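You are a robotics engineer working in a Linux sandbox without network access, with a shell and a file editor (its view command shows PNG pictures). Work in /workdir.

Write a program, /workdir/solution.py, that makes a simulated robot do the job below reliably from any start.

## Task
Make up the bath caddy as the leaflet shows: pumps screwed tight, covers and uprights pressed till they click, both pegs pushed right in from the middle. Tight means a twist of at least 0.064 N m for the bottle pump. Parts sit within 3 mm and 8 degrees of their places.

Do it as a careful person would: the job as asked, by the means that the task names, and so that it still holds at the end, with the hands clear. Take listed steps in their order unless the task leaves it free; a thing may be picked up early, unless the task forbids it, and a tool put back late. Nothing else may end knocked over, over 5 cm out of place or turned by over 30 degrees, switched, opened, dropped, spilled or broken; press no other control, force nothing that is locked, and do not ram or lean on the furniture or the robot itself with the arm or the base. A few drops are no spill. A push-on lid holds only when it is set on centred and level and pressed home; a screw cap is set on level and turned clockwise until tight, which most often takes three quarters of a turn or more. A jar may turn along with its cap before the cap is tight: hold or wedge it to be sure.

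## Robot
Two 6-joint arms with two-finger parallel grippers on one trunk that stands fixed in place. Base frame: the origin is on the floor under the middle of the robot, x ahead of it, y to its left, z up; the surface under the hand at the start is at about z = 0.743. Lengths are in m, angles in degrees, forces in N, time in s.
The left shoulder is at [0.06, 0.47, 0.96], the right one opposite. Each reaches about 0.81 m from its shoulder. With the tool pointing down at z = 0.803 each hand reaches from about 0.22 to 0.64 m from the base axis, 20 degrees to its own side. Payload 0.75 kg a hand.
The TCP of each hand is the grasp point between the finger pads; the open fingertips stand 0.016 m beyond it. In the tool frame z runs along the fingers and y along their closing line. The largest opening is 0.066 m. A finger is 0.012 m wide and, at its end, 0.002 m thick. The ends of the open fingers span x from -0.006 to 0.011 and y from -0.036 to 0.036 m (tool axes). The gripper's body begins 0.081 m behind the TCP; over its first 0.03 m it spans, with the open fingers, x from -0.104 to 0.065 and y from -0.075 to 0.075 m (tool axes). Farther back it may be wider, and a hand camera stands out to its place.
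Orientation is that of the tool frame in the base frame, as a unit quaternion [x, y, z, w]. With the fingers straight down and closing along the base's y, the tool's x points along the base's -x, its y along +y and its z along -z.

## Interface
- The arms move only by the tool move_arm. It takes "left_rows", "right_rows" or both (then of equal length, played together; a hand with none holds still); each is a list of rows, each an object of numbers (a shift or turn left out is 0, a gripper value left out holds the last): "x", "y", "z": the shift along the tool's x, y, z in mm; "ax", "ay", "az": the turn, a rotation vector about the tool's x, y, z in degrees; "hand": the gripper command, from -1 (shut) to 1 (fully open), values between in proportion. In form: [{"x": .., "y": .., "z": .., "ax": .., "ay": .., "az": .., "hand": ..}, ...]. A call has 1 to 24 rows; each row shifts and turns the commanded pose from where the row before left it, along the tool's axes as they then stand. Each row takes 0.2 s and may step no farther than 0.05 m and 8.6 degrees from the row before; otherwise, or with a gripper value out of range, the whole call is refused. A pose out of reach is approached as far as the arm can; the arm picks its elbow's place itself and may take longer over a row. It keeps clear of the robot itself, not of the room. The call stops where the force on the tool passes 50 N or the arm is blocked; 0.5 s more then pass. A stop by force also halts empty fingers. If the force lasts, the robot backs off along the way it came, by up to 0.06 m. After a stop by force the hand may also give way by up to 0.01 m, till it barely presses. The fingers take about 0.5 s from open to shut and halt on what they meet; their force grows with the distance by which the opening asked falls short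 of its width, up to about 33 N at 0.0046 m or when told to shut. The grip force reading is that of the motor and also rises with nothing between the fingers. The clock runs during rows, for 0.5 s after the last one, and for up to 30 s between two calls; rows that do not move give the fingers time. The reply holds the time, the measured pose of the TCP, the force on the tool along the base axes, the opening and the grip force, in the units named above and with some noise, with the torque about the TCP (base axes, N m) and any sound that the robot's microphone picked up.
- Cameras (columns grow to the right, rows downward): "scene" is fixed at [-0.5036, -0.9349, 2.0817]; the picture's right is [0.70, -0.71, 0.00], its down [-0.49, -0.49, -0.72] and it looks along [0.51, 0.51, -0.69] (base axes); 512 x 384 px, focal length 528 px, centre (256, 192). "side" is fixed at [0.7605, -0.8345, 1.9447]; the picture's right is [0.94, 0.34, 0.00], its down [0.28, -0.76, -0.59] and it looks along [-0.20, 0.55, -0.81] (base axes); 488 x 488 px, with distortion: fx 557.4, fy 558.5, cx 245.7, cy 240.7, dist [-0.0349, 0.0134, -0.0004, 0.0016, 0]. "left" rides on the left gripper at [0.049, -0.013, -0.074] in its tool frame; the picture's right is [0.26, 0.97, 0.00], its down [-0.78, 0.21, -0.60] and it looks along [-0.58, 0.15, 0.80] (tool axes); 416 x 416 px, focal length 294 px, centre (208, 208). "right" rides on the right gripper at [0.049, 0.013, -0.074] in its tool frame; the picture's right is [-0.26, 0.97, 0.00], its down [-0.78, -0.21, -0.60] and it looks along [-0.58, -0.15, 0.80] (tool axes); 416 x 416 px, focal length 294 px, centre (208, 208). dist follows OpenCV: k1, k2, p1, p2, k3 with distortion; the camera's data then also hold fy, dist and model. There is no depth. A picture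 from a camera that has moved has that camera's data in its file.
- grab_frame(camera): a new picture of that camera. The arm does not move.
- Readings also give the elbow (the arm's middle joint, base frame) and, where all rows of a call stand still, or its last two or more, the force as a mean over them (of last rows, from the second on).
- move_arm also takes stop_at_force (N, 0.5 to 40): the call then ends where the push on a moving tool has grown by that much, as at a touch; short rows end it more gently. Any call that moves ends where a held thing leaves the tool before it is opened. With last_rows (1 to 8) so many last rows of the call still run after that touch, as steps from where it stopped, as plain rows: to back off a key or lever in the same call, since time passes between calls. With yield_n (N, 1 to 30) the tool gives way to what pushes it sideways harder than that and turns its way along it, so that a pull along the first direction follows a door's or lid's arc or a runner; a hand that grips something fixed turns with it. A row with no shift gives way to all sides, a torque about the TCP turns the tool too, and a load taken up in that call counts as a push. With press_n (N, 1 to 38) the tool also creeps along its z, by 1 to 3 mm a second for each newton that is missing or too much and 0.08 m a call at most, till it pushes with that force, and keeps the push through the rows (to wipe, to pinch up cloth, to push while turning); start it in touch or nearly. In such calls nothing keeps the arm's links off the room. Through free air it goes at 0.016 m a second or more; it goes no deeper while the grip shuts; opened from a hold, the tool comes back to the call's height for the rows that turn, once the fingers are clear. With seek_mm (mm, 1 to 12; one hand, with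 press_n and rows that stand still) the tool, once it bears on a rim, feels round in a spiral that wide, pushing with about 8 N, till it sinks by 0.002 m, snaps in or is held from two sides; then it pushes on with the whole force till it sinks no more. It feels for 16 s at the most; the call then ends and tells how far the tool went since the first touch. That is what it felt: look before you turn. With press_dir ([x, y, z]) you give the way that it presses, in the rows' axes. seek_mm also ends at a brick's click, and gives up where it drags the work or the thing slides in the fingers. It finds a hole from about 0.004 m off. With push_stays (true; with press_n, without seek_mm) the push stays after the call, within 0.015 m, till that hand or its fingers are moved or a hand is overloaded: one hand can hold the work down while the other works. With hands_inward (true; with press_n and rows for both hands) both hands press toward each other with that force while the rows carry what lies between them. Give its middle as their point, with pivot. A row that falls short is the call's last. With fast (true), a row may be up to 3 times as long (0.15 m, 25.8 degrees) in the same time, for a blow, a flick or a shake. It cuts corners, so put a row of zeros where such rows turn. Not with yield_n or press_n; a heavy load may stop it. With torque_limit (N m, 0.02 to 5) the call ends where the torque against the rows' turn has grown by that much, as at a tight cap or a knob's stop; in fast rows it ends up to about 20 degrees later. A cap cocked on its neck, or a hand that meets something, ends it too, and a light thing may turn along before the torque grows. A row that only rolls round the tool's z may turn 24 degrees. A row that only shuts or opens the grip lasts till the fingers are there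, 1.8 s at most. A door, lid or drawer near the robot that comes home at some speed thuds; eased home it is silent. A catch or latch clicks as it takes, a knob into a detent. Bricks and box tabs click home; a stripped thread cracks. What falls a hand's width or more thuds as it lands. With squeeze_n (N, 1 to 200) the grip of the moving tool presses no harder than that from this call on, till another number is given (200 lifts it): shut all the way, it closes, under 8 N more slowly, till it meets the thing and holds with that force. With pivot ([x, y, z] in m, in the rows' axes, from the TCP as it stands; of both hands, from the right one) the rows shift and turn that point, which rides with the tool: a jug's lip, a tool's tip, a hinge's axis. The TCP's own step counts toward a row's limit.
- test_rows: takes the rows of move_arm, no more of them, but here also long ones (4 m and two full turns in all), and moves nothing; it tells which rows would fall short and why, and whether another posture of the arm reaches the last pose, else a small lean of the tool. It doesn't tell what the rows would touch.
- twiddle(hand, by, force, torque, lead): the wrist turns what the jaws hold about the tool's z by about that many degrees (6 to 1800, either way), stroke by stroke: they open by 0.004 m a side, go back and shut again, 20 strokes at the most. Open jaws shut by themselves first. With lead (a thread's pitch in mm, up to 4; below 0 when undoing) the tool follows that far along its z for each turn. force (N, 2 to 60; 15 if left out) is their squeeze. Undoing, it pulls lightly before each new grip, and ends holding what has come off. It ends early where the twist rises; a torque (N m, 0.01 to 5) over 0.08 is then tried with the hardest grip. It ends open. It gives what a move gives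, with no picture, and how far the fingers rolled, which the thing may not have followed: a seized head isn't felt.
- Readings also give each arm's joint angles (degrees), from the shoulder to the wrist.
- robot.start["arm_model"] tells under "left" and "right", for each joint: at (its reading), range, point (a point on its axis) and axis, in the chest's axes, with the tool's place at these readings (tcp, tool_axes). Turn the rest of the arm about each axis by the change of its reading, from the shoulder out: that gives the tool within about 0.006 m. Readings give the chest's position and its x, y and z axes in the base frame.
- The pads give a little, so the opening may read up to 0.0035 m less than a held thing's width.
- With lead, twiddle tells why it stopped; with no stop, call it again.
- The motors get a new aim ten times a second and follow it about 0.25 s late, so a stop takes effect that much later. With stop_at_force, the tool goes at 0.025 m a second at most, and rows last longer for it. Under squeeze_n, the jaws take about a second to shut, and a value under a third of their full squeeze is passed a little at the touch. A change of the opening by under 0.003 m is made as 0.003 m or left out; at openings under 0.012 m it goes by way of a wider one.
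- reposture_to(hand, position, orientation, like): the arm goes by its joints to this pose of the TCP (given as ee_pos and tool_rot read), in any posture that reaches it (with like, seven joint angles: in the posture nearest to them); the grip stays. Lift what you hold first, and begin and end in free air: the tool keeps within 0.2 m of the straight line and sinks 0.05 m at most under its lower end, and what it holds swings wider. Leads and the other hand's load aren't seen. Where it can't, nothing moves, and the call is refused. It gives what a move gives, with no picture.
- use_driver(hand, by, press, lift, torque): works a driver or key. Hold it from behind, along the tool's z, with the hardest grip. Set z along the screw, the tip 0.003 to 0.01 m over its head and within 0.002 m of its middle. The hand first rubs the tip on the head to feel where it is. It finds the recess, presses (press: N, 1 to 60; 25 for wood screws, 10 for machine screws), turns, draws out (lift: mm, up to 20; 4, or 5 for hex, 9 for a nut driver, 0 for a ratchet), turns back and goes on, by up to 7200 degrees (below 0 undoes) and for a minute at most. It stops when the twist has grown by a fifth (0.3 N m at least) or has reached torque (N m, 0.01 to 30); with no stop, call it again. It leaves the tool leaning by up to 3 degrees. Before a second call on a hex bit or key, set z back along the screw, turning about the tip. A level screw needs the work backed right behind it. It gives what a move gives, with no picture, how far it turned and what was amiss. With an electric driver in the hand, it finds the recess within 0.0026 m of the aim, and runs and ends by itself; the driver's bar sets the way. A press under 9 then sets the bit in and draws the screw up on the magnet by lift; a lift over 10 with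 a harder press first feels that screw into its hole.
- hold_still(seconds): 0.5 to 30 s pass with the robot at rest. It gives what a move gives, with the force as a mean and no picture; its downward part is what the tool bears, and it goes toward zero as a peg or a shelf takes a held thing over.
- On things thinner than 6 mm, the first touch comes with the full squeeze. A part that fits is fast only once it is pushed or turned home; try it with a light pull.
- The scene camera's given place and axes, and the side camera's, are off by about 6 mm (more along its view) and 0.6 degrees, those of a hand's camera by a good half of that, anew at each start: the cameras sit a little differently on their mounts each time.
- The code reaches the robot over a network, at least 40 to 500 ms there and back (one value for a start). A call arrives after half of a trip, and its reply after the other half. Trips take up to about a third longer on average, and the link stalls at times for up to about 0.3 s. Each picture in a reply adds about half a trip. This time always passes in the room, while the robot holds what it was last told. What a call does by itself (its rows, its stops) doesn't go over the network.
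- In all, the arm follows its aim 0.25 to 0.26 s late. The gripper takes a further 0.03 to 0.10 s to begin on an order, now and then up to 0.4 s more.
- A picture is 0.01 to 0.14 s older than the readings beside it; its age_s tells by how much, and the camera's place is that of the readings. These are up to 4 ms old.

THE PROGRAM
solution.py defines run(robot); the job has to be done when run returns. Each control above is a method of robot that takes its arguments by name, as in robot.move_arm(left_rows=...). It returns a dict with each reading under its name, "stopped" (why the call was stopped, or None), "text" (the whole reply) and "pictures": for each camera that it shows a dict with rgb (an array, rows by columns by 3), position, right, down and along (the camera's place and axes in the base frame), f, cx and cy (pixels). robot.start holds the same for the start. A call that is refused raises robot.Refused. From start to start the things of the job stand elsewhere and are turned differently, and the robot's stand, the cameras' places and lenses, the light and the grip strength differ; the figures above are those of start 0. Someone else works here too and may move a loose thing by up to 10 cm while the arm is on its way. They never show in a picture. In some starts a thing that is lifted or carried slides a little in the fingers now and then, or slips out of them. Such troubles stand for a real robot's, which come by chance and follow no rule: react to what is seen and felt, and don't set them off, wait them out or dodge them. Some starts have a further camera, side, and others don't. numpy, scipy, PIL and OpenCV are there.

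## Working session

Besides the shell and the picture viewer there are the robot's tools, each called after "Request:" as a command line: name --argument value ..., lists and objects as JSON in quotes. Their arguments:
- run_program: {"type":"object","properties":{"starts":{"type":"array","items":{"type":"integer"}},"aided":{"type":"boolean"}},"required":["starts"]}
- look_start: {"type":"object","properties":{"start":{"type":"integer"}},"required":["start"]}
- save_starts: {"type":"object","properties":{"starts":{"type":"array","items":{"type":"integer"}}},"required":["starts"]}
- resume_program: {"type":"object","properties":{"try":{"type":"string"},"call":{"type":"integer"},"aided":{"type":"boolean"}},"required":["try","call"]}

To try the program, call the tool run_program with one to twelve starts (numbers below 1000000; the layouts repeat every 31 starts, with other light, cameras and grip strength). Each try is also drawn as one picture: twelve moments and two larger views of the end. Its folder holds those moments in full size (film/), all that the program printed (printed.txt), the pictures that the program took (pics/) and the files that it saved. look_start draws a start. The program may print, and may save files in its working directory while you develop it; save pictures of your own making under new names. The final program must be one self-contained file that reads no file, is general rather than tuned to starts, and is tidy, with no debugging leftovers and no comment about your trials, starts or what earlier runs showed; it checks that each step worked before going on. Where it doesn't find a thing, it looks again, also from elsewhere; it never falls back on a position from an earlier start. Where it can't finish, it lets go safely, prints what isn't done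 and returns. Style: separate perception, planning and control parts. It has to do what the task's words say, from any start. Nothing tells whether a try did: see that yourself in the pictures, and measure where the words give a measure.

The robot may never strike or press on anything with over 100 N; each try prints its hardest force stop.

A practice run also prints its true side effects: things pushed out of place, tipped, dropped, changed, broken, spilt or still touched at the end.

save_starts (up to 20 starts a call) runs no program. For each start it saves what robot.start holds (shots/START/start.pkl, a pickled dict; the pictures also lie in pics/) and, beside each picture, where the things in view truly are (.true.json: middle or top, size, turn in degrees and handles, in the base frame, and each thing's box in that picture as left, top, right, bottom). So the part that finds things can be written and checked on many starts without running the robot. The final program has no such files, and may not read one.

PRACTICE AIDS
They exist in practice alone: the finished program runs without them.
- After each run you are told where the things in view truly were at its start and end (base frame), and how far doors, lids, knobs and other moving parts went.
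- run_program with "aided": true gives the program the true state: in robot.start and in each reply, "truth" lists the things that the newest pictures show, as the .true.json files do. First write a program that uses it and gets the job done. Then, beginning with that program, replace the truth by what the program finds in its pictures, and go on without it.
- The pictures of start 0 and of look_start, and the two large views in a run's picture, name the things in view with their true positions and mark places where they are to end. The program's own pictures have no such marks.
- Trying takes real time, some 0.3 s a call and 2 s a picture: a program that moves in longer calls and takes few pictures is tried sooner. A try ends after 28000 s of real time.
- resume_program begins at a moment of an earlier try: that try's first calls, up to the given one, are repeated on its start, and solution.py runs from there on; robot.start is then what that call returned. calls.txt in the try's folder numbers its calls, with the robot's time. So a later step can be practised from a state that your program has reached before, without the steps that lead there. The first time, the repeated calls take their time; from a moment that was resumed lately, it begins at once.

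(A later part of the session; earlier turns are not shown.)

```bash
cd /workdir && cat src/80_handling.py src/70_hands.py
```

```text
# ======================================================================================================
# Control: handling the parts
# ======================================================================================================

IN_HAND = np.r_[np.array([2, 0.3, 2]) * MM, np.radians([0.4, 4, 0.4])]     # how a thing can shift between the pads
PECKS = [(0, 0), (0, 0), (0, 0), (0, 1.2), (0, -1.2), (1.2, 0), (-1.2, 0)]  # millimetres off the aim, try by try
THREAD_LEAD, LONGEST_THREAD = 3.5, 1150                                     # millimetres a turn, and degrees
RUNNING_TORQUE, TIGHT_TORQUE, STALL_TORQUE = 0.06, 0.12, 0.42
PRESSES = (10, 17, 24, 31, 38)
HOLDING_FORCE = 8           # on a pump, so that the caddy does not turn with it


def misfit(thing, pose):
    """By how many millimetres and degrees a thing is off a pose."""
    apart = np.linalg.norm(thing.middle - carry(pose, thing.shape.middle)) / MM
    relative = inverse(pose) @ thing.pose
    spin = wrap(heading(relative[:, 0]), thing.kind.period) if thing.kind.period else 0.0
    return apart, np.hypot(angle_between(relative[:3, 2], UP), spin)


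def sits_at(thing, pose):
    apart, turned = misfit(thing, pose)
    return apart < 2.7 and turned < 6


def between_pads(load_pose, grasp):
    """The pose, near a load's, in which it lies flat and centred between the pads as its grasp has it."""
    offset = unscrew(shift(*-PAD) @ load_pose @ grasp @ shift(*PAD))
    return about(PAD, screw(offset * [1, 0, 1, 0, 1, 0])) @ inverse(grasp)


class Handler(Workplace):
    """Takes things up, puts them down, and fits and fastens them in the caddy."""

    def approach(self, hold):
        arm = self.take_turn(hold.hand)
        self.travel(arm, hold.above, hold.opening)
        return arm

    def sight_thing(self, arm, thing):
        """Fit a thing to a view from just above it, and make sure that it is still where it was."""
        world, view, before = self.world, self.look(arm), thing.pose
        spread = leeway(4, 0.7, spin=6) if thing.rest.firm else leeway(4, 1, 2, 6)
        track([thing], [view], world.others(thing), spread, leeway(4, spin=5), 0.55)
        support = fit_lengthwise(thing, [view], world.others(thing), spread, 0.05)
        dev("sight", thing.kind.name, support, misfit(thing, before)) #DEV
        if support < 0.35:
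            thing.pose = before
            world.doubts.append(thing.middle)
        world.note_changes(view)
        if world.doubts or misfit(thing, before)[0] > 6 or misfit(thing, before)[1] > 9:
            raise Trouble(f"things have moved at the {thing.kind.name}")
        return thing.pose @ inverse(before)

    def sight_load(self, arm, view, scatter=2):
        """Fit the load's pose in the fingers to their own camera's view; returns its support."""
        thing, frame = arm.load, arm.tool @ shift(*PAD)
        before = thing.pose = arm.tool @ between_pads(arm.load_pose, arm.grasp)
        support = track([thing], [view], self.world.others(thing), IN_HAND, IN_HAND * scatter, 0.6, frame)
        dev("load", support, unscrew(shift(*-PAD) @ inverse(arm.tool) @ thing.pose @ inverse(arm.load_pose) @ shift(*PAD)) * MD, "op", arm.opening / MM) #DEV
        if support < 0.3:
            thing.pose = before
        arm.load_pose = inverse(arm.tool) @ thing.pose
        return support

    def sight_caddy(self, views, place):
        """Fit the caddy, and the parts that a place lies on, to the views; False if they show too little of it."""
        world = self.world
        if not world.shows(views, place):
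            dev("unshown", world.shown) #DEV
            return False
        before = world.base.pose #DEV
        if not world.refit_caddy(views):
            dev("caddy", world.base.score, world.shown) #DEV
            world.doubts.append(world.base.middle)
            raise Trouble("the caddy is not where it was")
        dev("caddy", world.base.score, world.shown, pose_gap(before, world.base.pose) * MD) #DEV
        for view in views:
            world.align(view)
        for host in world.hosts(place):
            before = host.middle #DEV
            world.refit_seated(host, views)
            dev("host", (host.middle - before) / MM) #DEV
        return True

    def watch(self, arm, place):
        """Have the other hand look from the side at how the load stands to its place."""
        world, thing, onlooker = self.world, arm.load, self.arms[OTHER[arm.hand]]
        before = inverse(world.landing(place)) @ thing.pose #DEV
        with world.supposing([solid("gripper", *finger_solids(arm.opening), *BODY_SOLIDS, pose=arm.tool)]):
            views = self.look_at(onlooker, thing, place, 3)
            self.park(onlooker)
            if self.sight_caddy(views, place):
                spread = IN_HAND + leeway(1, 1, 0.1, 0.1)
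                track([thing], views, world.others(thing), spread, spread, 0.6, arm.tool @ shift(*PAD))
                thing.score = fit_lengthwise(thing, views, world.others(thing), leeway(3, 1, 0.3, 0.3))
                if thing.score > 0.4:
                    arm.load_pose = inverse(arm.tool) @ thing.pose
                change = inverse(arm.tool) @ thing.pose @ inverse(world.landing(place) @ before) @ arm.tool #DEV
                dev("watch", thing.score, unscrew(shift(*-PAD) @ change @ shift(*PAD)) * MD, "foot", pose_gap(before, inverse(world.landing(place)) @ thing.pose) * MD) #DEV

    def pick(self, thing, hold):
        """Take a thing and lift it; returns the arm that has it."""
        arm = self.approach(hold)
        goal = self.sight_thing(arm, thing) @ hold.tool
        for stage in shift(*np.outer(hold.way_up, (0.72, 0.36, 0))) @ goal:
            arm.glide(stage, pace=12.0)
            if arm.tool[2, 3] - stage[2, 3] > 5 * MM:
                dev("met", pose_gap(stage, arm.tool) * MD, pose_gap(goal, arm.tool) * MD) #DEV
                raise Trouble(f"the fingers have met something at the {thing.kind.name}")
        dev("down", pose_gap(goal, arm.tool) * MD, "op", arm.opening / MM, hold.opening / MM) #DEV
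        arm.settle(goal, PAD, 1.6 * MM, 2)
        arm.jaws(0, thing.kind.squeeze)
        dev("shut", pose_gap(goal, arm.tool) * MD, "op", arm.opening / MM, hold.width / MM) #DEV
        tools, widths, _ = grasps(thing.kind, self.world.scale)
        if arm.shut:
            self.world.doubts.append(thing.middle)
            raise Trouble(f"the fingers have missed the {thing.kind.name}")
        grasp = arm.grasp = tools[hold.grasp]
        pose = min(alike(thing.kind, thing.pose), key=lambda pose: np.linalg.norm(pose_gap(pose @ grasp, goal)[3:]))
        arm.load, arm.load_pose = thing, between_pads(inverse(arm.tool) @ pose, grasp)
        self.lift(arm, hold)
        square = abs(arm.opening + MM - widths[hold.grasp]) < 2.5 * MM
        if self.sight_load(arm, self.look(arm), 2 if square else 5) < 0.5 and not square:
            raise Trouble(f"the {thing.kind.name} is askew in the fingers")
        return arm

    def lift(self, arm, hold):
        """Lift the load, but let go of it if a light pull does not move it."""
        thing, sidestep = arm.load, plan_sidestep(self.world, arm)
        start = shift(*sidestep) @ arm.tool
        if sidestep.any():
            dev("SIDESTEP", sidestep / MM) #DEV
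            arm.glide(*shift(z=3 * MM) @ [arm.tool, start], pace=8.0, free=False)
        pull = 0.042 * np.linalg.norm(start[:3, 3] - shoulder(arm.hand))      # the arm is softer the farther it reaches
        arm.glide(shift(*pull * unit(hold.way_up)) @ start, free=False)
        dev("lift", pose_gap(start, arm.tool) * MD) #DEV
        if arm.tool[2, 3] - start[2, 3] < 7 * MM and thing is not self.world.base:
            self.release(arm, hold)
            self.world.doubts.append(thing.middle)
            raise Trouble(f"the {thing.kind.name} does not come up")
        arm.glide(shift(*hold.way_up) @ start)

    def release(self, arm, hold):
        """Let go of the load where it is, and rise clear of it."""
        arm.relax()
        arm.load = None
        arm.jaws(max(hold.opening, arm.opening + 5 * MM))
        arm.rise(hold.way_up)

    def put_down(self, arm, pose):
        """Leave the load on the table at a pose."""
        thing, leave = arm.load, plan_leave(self.world, arm, [pose], TABLE_RISE)
        destination = leave.tool @ arm.load_pose
        self.travel(arm, leave.above)
        self.sight_load(arm, self.look(arm))
        goal = destination @ inverse(arm.load_pose)
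        arm.glide(shift(z=0.03) @ goal, shift(z=-1.5 * MM) @ goal, pace=10.0, free=False)
        dev("put", pose_gap(goal, arm.tool) * MD) #DEV
        self.release(arm, leave)
        thing.pose = shift(*(thing.pose - destination)[:2, 3]) @ destination
        thing.rest = min(thing.kind.rests, key=lambda rest: abs(rest.attitude[2, 2] - destination[2, 2]))

    def push(self, thing, push):
        """Push or drag a thing over the mat with the fingertips."""
        dev("PUSH", thing.kind.name, push.hand, "cost", push.cost, "tilt", angle_between(push.tools[0, :3, 2], -UP), "at", thing.middle / MM, heading(thing.pose[:3, 2]), "to", carry(push.outcome, thing.shape.middle) / MM, heading(push.outcome[:3, 2])) #DEV
        arm = self.approach(push)
        tools = self.sight_thing(arm, thing) @ push.tools
        self.world.doubts.append(thing.middle)
        for stretch in (tools[:1], tools[1:]):
            arm.glide(*stretch, pace=6.0, free=False)
            dev("pushed", pose_gap(stretch[-1], arm.tool) * MD) #DEV
        thing.pose = push.outcome
        arm.relax()
        arm.rise(0.04 * UP)

    def hover(self, arm, goal):
        arm.glide(goal, pace=8.0)
        arm.settle(goal, carry(arm.load_pose, arm.load.shape.corners), 0.9 * MM)
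        dev("over", pose_gap(goal @ arm.load_pose, arm.load.pose) * MD) #DEV

    def sinks_past(self, arm, goal, gate):
        arm.glide(shift(z=gate - 10 * MM) @ goal, pace=6.0, free=False)
        dev("gate", gate / MM, pose_gap(goal @ arm.load_pose, arm.load.pose) * MD) #DEV
        return arm.tool[2, 3] - goal[2, 3] < gate - 5 * MM

    def rubs_in(self, arm, goal, gate):
        """Rub the load lightly round on the rim that bars it; returns whether it has dropped in."""
        height = arm.tool[2, 3] - goal[2, 3] - 2.5 * MM
        spiral = (turn("z", np.linspace(0, 900, 31)) @ shift(np.linspace(2, 5.5, 31) * MM, 0, height))[:, :3, 3]
        arm.follow(posture(arm.hand, shift(*spiral.T) @ goal), pace=4.0, free=False)
        dev("rubbed") #DEV
        return self.sinks_past(arm, goal, gate)

    def lower_through(self, arm, goal, gates):
        """Lower the load to the goal through openings at those heights; returns the height of one that bars it."""
        for passed, gate in zip((None, *gates), gates):
            self.hover(arm, shift(z=gate + 5 * MM) @ goal)
            if passed and arm.tool[2, 3] - goal[2, 3] > gate + 8.5 * MM:    # it has only slid up between the pads
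                return passed
            if not (self.sinks_past(arm, goal, gate) or (gate == gates[-1] and self.rubs_in(arm, goal, gate))):
                return gate
        arm.glide(shift(z=-3 * MM) @ goal, pace=6.0, free=False)
        dev("bottom", pose_gap(goal @ arm.load_pose, arm.load.pose) * MD) #DEV
        return None

    def slide_in(self, arm, goal, way):
        """Set the load down at the goal, and slide it a way from there."""
        self.hover(arm, shift(z=5 * MM) @ goal)
        arm.glide(shift(z=0.5 * MM) @ goal, pace=6.0, free=False)
        dev("landed", pose_gap(goal @ arm.load_pose, arm.load.pose) * MD) #DEV
        arm.glide(shift(*way - 0.5 * MM * UP) @ goal, pace=4.0, free=False)
        dev("slid", 1.0, pose_gap(goal @ arm.load_pose, arm.load.pose) * MD) #DEV

    def insert(self, arm, place):
        """Bring the load into its place and let go of it there."""
        world, thing, size = self.world, arm.load, MM * self.world.scale
        leave = plan_leave(world, arm, [world.landing(place)], place.rise(world.scale))
        facing = inverse(world.landing(place)) @ leave.tool @ arm.load_pose
        gates = [gate * size for gate in place.gates]
        self.travel(arm, leave.above)
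        view = self.look(arm)
        sure = self.sight_load(arm, view) > 0.5 and self.sight_caddy([view], place) and not place.short
        for attempt, (x, y) in enumerate(PECKS):
            if attempt or not sure:
                self.watch(arm, place)
            goal, barred = world.landing(place) @ shift(x * MM, y * MM) @ facing @ inverse(arm.load_pose), None
            if place.short:
                self.slide_in(arm, goal, 0.8 * (world.seat(place) - world.landing(place))[:3, 3])
            else:
                barred = self.lower_through(arm, goal, gates)
            if not barred:
                self.release(arm, leave)
                return
            arm.glide(shift(z=barred + 8 * MM) @ goal, pace=8.0)
            gates = [gate for gate in gates if gate <= barred]
            if thing.kind.name == "cover" and len(gates) == len(place.gates):
                arm.load_pose = inverse(arm.tool) @ end_for_end(thing)
                arm.grasp = inverse(arm.load_pose)
                raise Trouble("the cover is upside down")
        raise Trouble(f"the {place} does not go in")

    def inspect(self, arm, thing, place, slack=0.0):
        """Whether a thing is seen to sit in a place, or to be short of that by no more than the slack."""
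        world, others, views = self.world, self.world.others(thing), [self.look(arm)]
        shown = self.sight_caddy(views, place)
        thing.pose = world.nearest_seat(place, thing.pose, slack)
        support = shown and fit_things([thing], views, others, leeway(1.5, 1, 2, 2))
        dev("inspect", support, misfit(thing, world.nearest_seat(place, thing.pose, slack)), (inverse(world.seat(place)) @ thing.pose)[:3, 3] / MM) #DEV
        if support < 0.55 or not sits_at(thing, world.nearest_seat(place, thing.pose, slack)):
            views = self.look_at(arm, thing, place, 3)
            self.sight_caddy(views, place)
            support = track([thing], views, others, leeway(3, 3, 5, 5), leeway(6, 8, 8, 8), 0.6)
            dev("inspect more", support, misfit(thing, world.nearest_seat(place, thing.pose, slack)), (inverse(world.seat(place)) @ thing.pose)[:3, 3] / MM) #DEV
            if support < 0.35:
                world.lose(thing)
                raise Trouble(f"the {thing.kind.name} is not where it was put")
        seat = world.nearest_seat(place, thing.pose, slack)
        if not sits_at(thing, seat):
            return False
        thing.pose = seat
        world.refit_seated(thing, views)
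        return True

    def press_home(self, thing):
        """Press a thing down with the fingertips, harder and harder till it clicks; returns whether it is home."""
        hold = plan_press(self.world, thing)
        on_thing = inverse(thing.pose) @ hold.tool
        arm = self.approach(hold)
        self.sight_caddy([self.look(arm)], thing.place)
        goal, clicks, forces = thing.pose @ on_thing, arm.clicks, list(PRESSES)
        arm.glide(shift(z=5 * MM) @ goal, pace=10.0)
        arm.settle(shift(z=5 * MM) @ goal, PAD, 1.4 * MM, 2)
        arm.glide(shift(z=-2 * MM) @ goal, pace=4.0, free=False)
        while forces and arm.clicks == clicks and np.linalg.norm((arm.tool - goal)[:3, 3]) < 7 * MM:
            force = forces[0] #DEV
            arm.bear_down(goal, forces.pop(0))
            dev("press", force, pose_gap(goal, arm.tool) * MD, arm.reply[arm.hand + "_force"]) #DEV
        arm.relax()
        arm.rise(hold.way_up)
        home = arm.clicks > clicks or not forces        # what bears the hardest press in its seat has clicked before
        return self.inspect(arm, thing, thing.place) and home

    def twist(self, arm, sweep, pace, torque):
        """Bear down on what the fingers hold and turn it clockwise; returns whether it resisted with that torque."""
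        width, count = arm.opening, int(np.ceil(sweep / pace / 22))
        for _ in range(count):
            arm.bear_down(arm.tool, HOLDING_FORCE)      # this also unwinds the wrist, so the torque grows from nothing
            stopped = arm.roll(sweep / count, pace, THREAD_LEAD, torque_limit=torque)
            resisted = bool(stopped) or arm.torque > STALL_TORQUE or abs(arm.opening - width) > 0.6 * MM
            dev("twist", arm.torque, arm.reply[arm.hand + "_force"], (arm.opening - width) / MM) #DEV
            if resisted:
                break
        arm.relax()
        return resisted

    def screw_tight(self, pump, hold, sweep):
        """Turn a pump stroke by stroke till it is tight; returns whether it then sits on its bottle."""
        world = self.world
        arm, before = self.approach(hold), pump.middle
        views = [self.look(arm)]
        self.sight_caddy(views, pump.place)
        fit_things([pump], views, world.others(pump), leeway(1.5, 0.5))
        grip = shift(*pump.middle - before) @ hold.tool
        lowest = grip[2, 3] - (pump.pose - world.seat(pump.place))[2, 3]
        turned, snug, stalls = 0.0, False, 0
        arm.glide(shift(z=0.04) @ grip, grip, pace=12.0)
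        for _ in range(24):
            arm.settle(grip, np.zeros(3), MM)
            arm.jaws(0)
            roll, gripped, firmly = arm.motors[5], abs(arm.opening - hold.width) < 3 * MM, snug
            dev("grip", pose_gap(grip, arm.tool) * MD, arm.opening / MM) #DEV
            snug = gripped and self.twist(arm, *((33, 1.5, TIGHT_TORQUE) if firmly else (sweep, 4, RUNNING_TORQUE)))
            stroke = arm.motors[5] - roll
            turned += stroke
            stalled = snug and stroke < 15                      # resistance that comes later may be mere rubbing
            stalls = stalls * (stroke < 45) + stalled * (1 + firmly)
            tight = stalls > 1 or turned > LONGEST_THREAD       # beyond that, the hardest grip slips on the collar
            dev("stroke", stroke, turned, snug, tight, pose_gap(grip, arm.tool)[:3] / MM, arm.opening / MM) #DEV
            arm.jaws(hold.opening)
            if tight or not gripped:
                break
            grip = shift(z=max(-THREAD_LEAD * MM * stroke / 360, lowest - grip[2, 3])) @ grip
            arm.roll(-stroke, 22)
        arm.rise(hold.way_up)
        world.follow_turn([self.look(arm)], pump)
        return self.inspect(arm, pump, pump.place) and tight

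    def squeeze_home(self, peg):
        """Squeeze a peg right into its upright; returns whether its head then touches the tenon."""
        world = self.world
        hold = plan_squeeze(world, peg)
        on_peg = inverse(peg.pose) @ hold.tool
        arm = self.approach(hold)
        self.sight_caddy([self.look(arm)], peg.place)
        goal = peg.pose @ on_peg
        arm.glide(shift(z=0.02) @ goal, goal, pace=8.0)
        arm.settle(goal, PAD, MM)
        arm.jaws(0)
        gap = arm.opening - 33.4 * MM * world.scale
        dev("squeezed", pose_gap(goal, arm.tool) * MD, gap / MM) #DEV
        arm.jaws(hold.opening)
        arm.rise(hold.way_up)
        peg.pose = world.seat(peg.place) @ shift(-max(gap, 0.0))
        return self.inspect(arm, peg, peg.place) and abs(gap + MM) < 2 * MM
# ======================================================================================================
# Control: both arms among the things
# ======================================================================================================

PARKED = {hand: posture(hand, shift(0.29, 0.49 * SIDE[hand], 1.07) @ TOOL_DOWN) for hand in HANDS}
UNEXPLORED = solid("unexplored", block((230, 1000), 1600, (0, 935)))
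LEAFLET_ZONE = solid("leaflet zone", np.vstack([block((590, 1200), 800, (0, 740)), block((830, 1200), 800, (0, 1340))]))


class Workplace:
    """The two arms and the world: moving about and looking."""

    def __init__(self, robot, world):
        self.world = world
        self.arms = {hand: Arm(robot, hand, world.calibration[hand]) for hand in HANDS}
        self.working = None

    def obstacles(self, arm):
        world = self.world
        unknown = [UNEXPLORED] * bool(world.mat is None or world.doubts) + [LEAFLET_ZONE] * (not world.named("leaflet"))
        other = self.arms[OTHER[arm.hand]]
        return world.others(arm.load) + unknown + [TRUNK, room_for_arm(other.hand, other.posture)]

    def travel(self, arm, goal, opening=None):
        if not opening and np.abs(arm.posture - goal).max() < 3:
            return
        points = gripper_points(max(opening, arm.opening)) if opening else arm.outline()
        route = plan_route(self.world, arm.hand, arm.posture, goal, points, self.obstacles(arm))
        if route is None:
            raise Trouble(f"the {arm.hand} arm has no clear way")
        arm.follow(route[1:], opening=opening)

    def back_out(self, arm):
        """Lift the tool straight up until it is clear of everything."""
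        tools = shift(z=np.arange(0, 0.13, 0.01)) @ arm.tool
        postures = posture(arm.hand, tools)
        count = max(1, int(np.cumprod(joint_margin(postures) > -5).sum()))
        gaps = distance_to(self.world.others(arm.load), carry(tools[:count], arm.outline()), 0.012).min(1)
        if gaps.argmax():
            arm.glide(tools[gaps.argmax()], free=False)

    def park(self, arm):
        self.travel(arm, PARKED[arm.hand])

    def take_turn(self, hand):
        """The arm of that hand, with the other one out of its way."""
        self.park(self.arms[OTHER[hand]])
        if self.working != hand:
            self.working = hand
            self.arms[hand].anchor()
        return self.arms[hand]

    def look(self, arm):
        view = arm.look()
        return view.label(*self.world.colours[arm.hand]) if self.world.colours else view

    def tour(self, arm, postures):
        """Views from those of the postures that the arm can get to, and get away from again."""
        views, points = [], gripper_points(FULL_OPENING)
        for q in postures:
            if all(plan_route(self.world, arm.hand, q, end, points, self.obstacles(arm)) is not None
                   for end in (arm.posture, PARKED[arm.hand])):
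                self.travel(arm, q, FULL_OPENING)
                views.append(self.look(arm))
        if not views:
            raise Trouble("there is no place to look from")
        return views

    def look_round(self, arm, targets, count, distances, variety=0.0):
        """Views from above of some points on the table."""
        world = self.world
        postures = lookouts(world, arm.hand, targets, distances, 25, self.obstacles(arm))
        return self.tour(arm, plan_views(world, arm.hand, postures, targets, world.fixtures, count, arm.posture, variety))

    def look_at(self, arm, thing, place, count):
        """Views from several sides of a thing, and of the caddy round its place."""
        world = self.world
        own, near = (np.vstack([carry(part.pose, part.shape.points) for part in parts]) for parts in ([thing], world.caddy))
        near = near[np.argsort(Thing(thing.kind, world.seat(place)).distance(near))[:300]]
        targets = np.vstack([world.rng.choice(own, 40), world.rng.choice(near, 20)])
        postures = lookouts(world, arm.hand, targets, (0.15, 0.32), 10, self.obstacles(arm))[:250]
        return self.tour(arm, plan_views(world, arm.hand, postures, targets, world.things, count, arm.posture, 0.0))

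    def look_over_half(self, hand, count):
        ground = self.world.ground(0.04) + 0.03 * UP
        return self.look_round(self.take_turn(hand), ground[ground[:, 1] * SIDE[hand] > 0], count, (0.24, 0.42), 0.1)

    def survey(self):
        """Look over the table, calibrate both arms on the base, and find the kit."""
        world = self.world
        views, close_ups, sightings = [], [], []
        for hand in HANDS:
            views += self.look_over_half(hand, 13)
            sightings += [sight_base(view, world.table) for view in views[len(sightings):]]
            support, base = max(sightings, key=lambda sighting: sighting[0])
            targets = carry(base.pose if support > 0.5 else shift(0.48, 0, world.table), rim(0, 0, 0.2, 0.12, 0.028))
            close_ups += self.look_round(self.arms[hand], targets, 11, (0.26, 0.4), 1.0)
        self.views = views, close_ups #DEV
        if not calibrate_on_base(world, close_ups):
            raise Trouble("the base is not to be seen")
        world.take_stock(views + close_ups)

    def clear_doubts(self):
        """Look closely wherever the scene may have changed."""
        world = self.world
        while world.doubts:
            spot, ground = world.doubts[0], world.ground(0.03) + 0.03 * UP
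            near = ground[np.argsort(np.linalg.norm(ground - spot, axis=1))[:55]]
            world.update(self.look_round(self.take_turn(nearer_hand(spot)), near, 7, (0.22, 0.36)), near)
            world.doubts = [other for other in world.doubts if np.linalg.norm(other - spot) > 0.05]

    def search(self):
        """Look over the whole table again."""
        dev("TROUBLE", "search") #DEV
        views = [view for hand in HANDS for view in self.look_over_half(hand, 14)]
        self.world.update(views, self.world.ground(0.03))
        self.world.doubts += [thing.middle for thing in self.world.loose if thing.score < SURE]
```

```bash
cd /workdir && cat src/48_world.py src/00_header.py
```

```text
# ======================================================================================================
# Perception: what is known of the scene
# ======================================================================================================

SURE = 0.48     # a thing that the pictures bear out less well than this is looked at again from close by


class World:
    """The table, the things on it, the kit's size and the arms' errors."""

    def __init__(self, start):
        self.calibration = {
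            hand: Calibration(hand, inverse(read_tool(hand, start)) @ read_camera(start["pictures"][hand]))
            for hand in HANDS}
        self.table, self.scale = 0.743, 1.0
        self.base = self.mat = None
        self.things, self.colours = [], {}
        self.doubts = []                # spots round which the scene may have changed
        self.failures = Counter()       # by kind, hand and grasp
        self.pushes = defaultdict(list)     # the strokes that things of each kind have been given
        self.rng = np.random.default_rng(0)

    @property
    def fixtures(self):
        return [thing for thing in self.things if not thing.kind.pinches]

    @property
    def caddy(self):
        return [self.base] + [thing for thing in self.things if thing.place]

    @property
    def loose(self):
        return self.others(*self.fixtures, *self.caddy)

    def topples(self, thing):
        """Whether a thing is an upright that stands on the bare table, where the least touch knocks it over."""
        return (thing.kind.name == "upright" and not thing.place and abs(thing.pose[2, 2]) > 0.9
                and distance_to(self.fixtures, thing.pose[:3, 3] + 0.01 * UP, 1.0) > 0)

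    def named(self, name):
        return [thing for thing in self.things if thing.kind.name == name]

    def others(self, *things):
        return [thing for thing in self.things if thing not in things]

    def lacking(self, kind):
        return COUNT.get(kind.name, 1) - len(self.named(kind.name))

    def spares(self, place):
        return [thing for thing in self.loose if thing.kind.name == place.part]

    def occupant(self, place):
        return next((thing for thing in self.things if thing.place is place), None)

    def hosts(self, place):
        """The parts of the caddy, other than the base, that a place lies on."""
        return [thing for thing in self.caddy[1:] if thing.kind.name.endswith(place.host)
                and (place.part == "handle" or np.allclose(thing.place.position[:2], place.position[:2], atol=10))]

    def seat(self, place):
        """The pose of a part that is home in its place, given how its hosts truly stand."""
        pose, hosts = self.base.pose @ place.seat(self.scale), self.hosts(place)
        if not hosts:
            return pose
        near_top = 0.92 * hosts[0].shape.corners[:, 2].max() * UP
        drawn = np.array([carry(self.base.pose @ host.place.seat(self.scale), near_top) for host in hosts])
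        true = np.array([carry(host.pose, near_top) for host in hosts])
        spin = turn("z", heading(true[-1] - true[0]) - heading(drawn[-1] - drawn[0]))
        return shift(*(true - drawn).mean(0)[:2]) @ pose @ spin

    def parts_before(self, thing):
        """The parts, in their seats, that the leaflet puts in before a thing."""
        places = itertools.takewhile(lambda place: place.part != thing.kind.name, itertools.chain(*LEAFLET))
        return [Thing(KINDS[place.part], self.seat(place)) for place in places]

    def landing(self, place):
        return self.seat(place) @ shift(-place.short * MM * self.scale, 0, place.proud * MM * self.scale)

    def nearest_seat(self, place, pose, slack):
        """Of the poses that are short of a place's seat by up to the slack, the one nearest to a given pose."""
        seat = self.seat(place)
        return seat @ shift(*np.clip((inverse(seat) @ pose)[:3, 3], np.minimum(slack, 0), np.maximum(slack, 0)))

    def rescale(self, rise, factor):
        self.table += rise
        self.scale *= factor
        for kind in KINDS.values():
            kind.shape.resize(factor)
        for thing in self.things:
            thing.pose = shift(z=rise) @ thing.pose

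    def ground(self, pitch):
        """Points all over the table, as far as it is known."""
        points = np.array([(x, y, self.table) for x in np.arange(0.24, 0.86, pitch) for y in np.arange(-0.66, 0.67, pitch)])
        return points[self.mat.distance(points) < 0] if self.mat else points

    @contextlib.contextmanager
    def supposing(self, added=(), gone=()):
        """For a while, have some things added to the scene and others gone."""
        things, self.things = self.things, [*self.others(*gone), *added]
        try:
            yield
        finally:
            self.things = things

    def lose(self, thing):
        self.doubts.append(thing.middle)
        if thing is not self.base:
            self.things.remove(thing)

    def take_stock(self, views):
        """Calibrate the arms on the views of the whole table, and find everything in them."""
        refine_calibration(self, views)
        for hand in HANDS:
            self.colours[hand] = reference_colours([view for view in views if view.hand == hand], self.table)
        for view in views:
            view.label(*self.colours[view.hand])
        grid = ColourGrid(views, self.table, self.things)
        self.mat = find_mat(grid)
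        self.things += find_leaflet(grid)
        self.find_lacking(views)
        refine_calibration(self, views)
        for thing in self.others(*self.named("leaflet")):
            if confirm(thing, views, self.others(thing)) < SURE:
                self.doubts.append(thing.middle)

    def find_lacking(self, views, area=WORK_AREA, floors=(0.0,), doubted=()):
        """Look in the views for whatever belongs to the kit and has no known place."""
        grid = ColourGrid(views, self.table, self.things, area)
        for kind in filter(self.lacking, KINDS.values()):
            hints = [thing for thing in doubted if thing.kind is kind]
            self.things += detect(self, grid, kind, self.lacking(kind), self.things, floors, hints)
            if kind.name in ("handle", "upright"):
                grid = ColourGrid(views, self.table, self.things, area)

    def update(self, views, covered):
        """Bring up to date the part of the table whose points the views cover."""
        def within(thing, margin):
            return np.linalg.norm((covered - thing.middle)[:, :2], axis=1).min() < margin

        if within(self.base, 0.08) and not self.refit_caddy(best_views(self.base, views, 5)):
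            self.find_caddy(views)
        doubted = [thing for thing in self.loose if within(thing, 0.03) and confirm(thing, views, self.others(thing)) < 0.55]
        self.things = self.others(*doubted)
        area = np.array([covered.min(0) - 0.15, covered.max(0) + 0.15])[:, :2]
        decks = [thing for thing in self.caddy if thing.kind.name in ("base", "handle")]
        self.find_lacking(views, area, [0.0] + [deck.corners[:, 2].max() - self.table for deck in decks], doubted)

    def refit_caddy(self, views):
        """Fit the base and all that sits in it, as one body, to the views; returns whether they bear that out."""
        caddy, pose = self.caddy, self.base.pose
        level = shift(*pose[:2, 3], self.table) @ turn("z", heading(pose[:, 0]))
        move_together(caddy, level @ inverse(pose))
        self.base.score = track(caddy, views, self.others(*caddy), leeway(3, 1, 0.2, 1.5), leeway(8, spin=3), 0.58)
        if self.base.score < 0.44:
            move_together(caddy, level @ inverse(self.base.pose))
        return self.base.score >= 0.44

    def follow_turn(self, views, pump):
        """Find how far the caddy has turned along with a pump that was screwed tight."""
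        caddy, turns = self.caddy, np.outer(np.radians(np.arange(0, -50, -3)), [0, 0, 0, 0, 0, 1])
        best_fit(caddy, views, self.others(*caddy), leeway(3, 1, 0.2, 1.5), shift(*pump.middle), turns, 0.08, 0.58)

    def align(self, view):
        """Move a view's camera by the little that makes it agree with the caddy."""
        caddy, before = self.caddy, self.base.pose
        fit_things(caddy, [view], self.others(*caddy), leeway(0.7, 0.7, 0.1, 0.2), (3, 2))
        back = before @ inverse(self.base.pose)
        move_together(caddy, back)
        view.place(back @ view.camera)

    def shows(self, views, place):
        """Whether the views take in enough of the caddy round a place."""
        spot = self.seat(place)[:2, 3]
        found = find_edges(views, self.caddy, self.things, 2)
        self.shown = sum(np.sum(np.linalg.norm(edges.linearised()[0][:, :2] - spot, axis=1) < 0.07) for edges in found) #DEV
        return sum(np.sum(np.linalg.norm(edges.linearised()[0][:, :2] - spot, axis=1) < 0.07) for edges in found) > 60

    def refit_seated(self, thing, views):
        """Fit a seated part, with what is fastened on top of it, within the play that its seat leaves."""
        stack = [thing] + [part for part in self.caddy[1:] if part.place.host == "bottle" and thing in self.hosts(part.place)]
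        play = leeway(0.3, tilt=1, spin=1) if thing.kind.name == "upright" else leeway(1, spin=2)
        fit_things(stack, views, self.others(*stack), play, (7, 4, 2), thing.pose)

    def find_caddy(self, views):
        """Look for the caddy anew by its outline on the mat."""
        base, caddy, others = self.base, self.caddy, self.others(*self.caddy)
        kind = replace(base.kind, colours=tuple({colour for thing in caddy for colour in thing.kind.colours}))
        proposals = propose(self, ColourGrid(views, self.table, others), kind, kind.rests[0], 0.0, others, 10)
        start, trials = base.pose, [(0.4, base.pose)]
        for _, proposal in proposals:
            pose = max(proposal.pose @ turn("z", [0, 180]), key=lambda pose: pose[:, 0] @ start[:, 0])
            move_together(caddy, pose @ inverse(base.pose))
            support = fit_things(caddy, best_views(base, views, 5), others, leeway(), (12, 9, 7, 5, 3, 2))
            trials.append((support, base.pose))
        move_together(caddy, max(trials, key=lambda trial: trial[0])[1] @ inverse(base.pose))

    def note_changes(self, view):
        """Put in doubt the places of loose things where a view shows the bare mat."""
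        for thing in self.loose:
            if np.mean(view.room_at(carry(thing.pose, thing.shape.core)) > 1) > 0.7:
                others = self.others(thing)
                if (colour_support(thing, [view], others)[1] > 0.6
                        and edge_support(find_edges([view], [thing], others, 3)) < 0.2):
                    self.doubts.append(thing.middle)
"""Make up the bath caddy as its leaflet shows, with two arms and the cameras on their hands.

The file has five parts: geometry and models, perception, planning, control, and the task itself.
Lengths are in metres and angles in degrees, except in the part drawings, which are in millimetres.
"""
import contextlib
import functools
import heapq
import itertools
from collections import Counter, defaultdict
from dataclasses import dataclass, field, replace

import cv2
import numpy as np
from scipy import ndimage
from scipy.spatial import ConvexHull
from scipy.spatial.transform import Rotation

cv2.setNumThreads(1)

MM = 0.001
HANDS = ("left", "right")
SIDE = {"left": 1, "right": -1}
OTHER = {"left": "right", "right": "left"}


class Trouble(Exception):
    """A step did not go as planned."""
```

```bash
cd /workdir && sleep 560; cat tmp/plans.txt | cut -c1-220 | head -80; ps aux | grep plan.py | head -4 | cut -c1-50,150-
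```

```text
agent    13644  0.0  0.0   3528  2412 ?        S  
agent    13847 77.7  4.6 492180 188796 ?       R  /plan.py 028_start16
agent    13848 92.0  4.3 484260 177900 ?       R  /plan.py 028_start15
agent    13854  0.0  0.0   4320  2648 ?        S  
```

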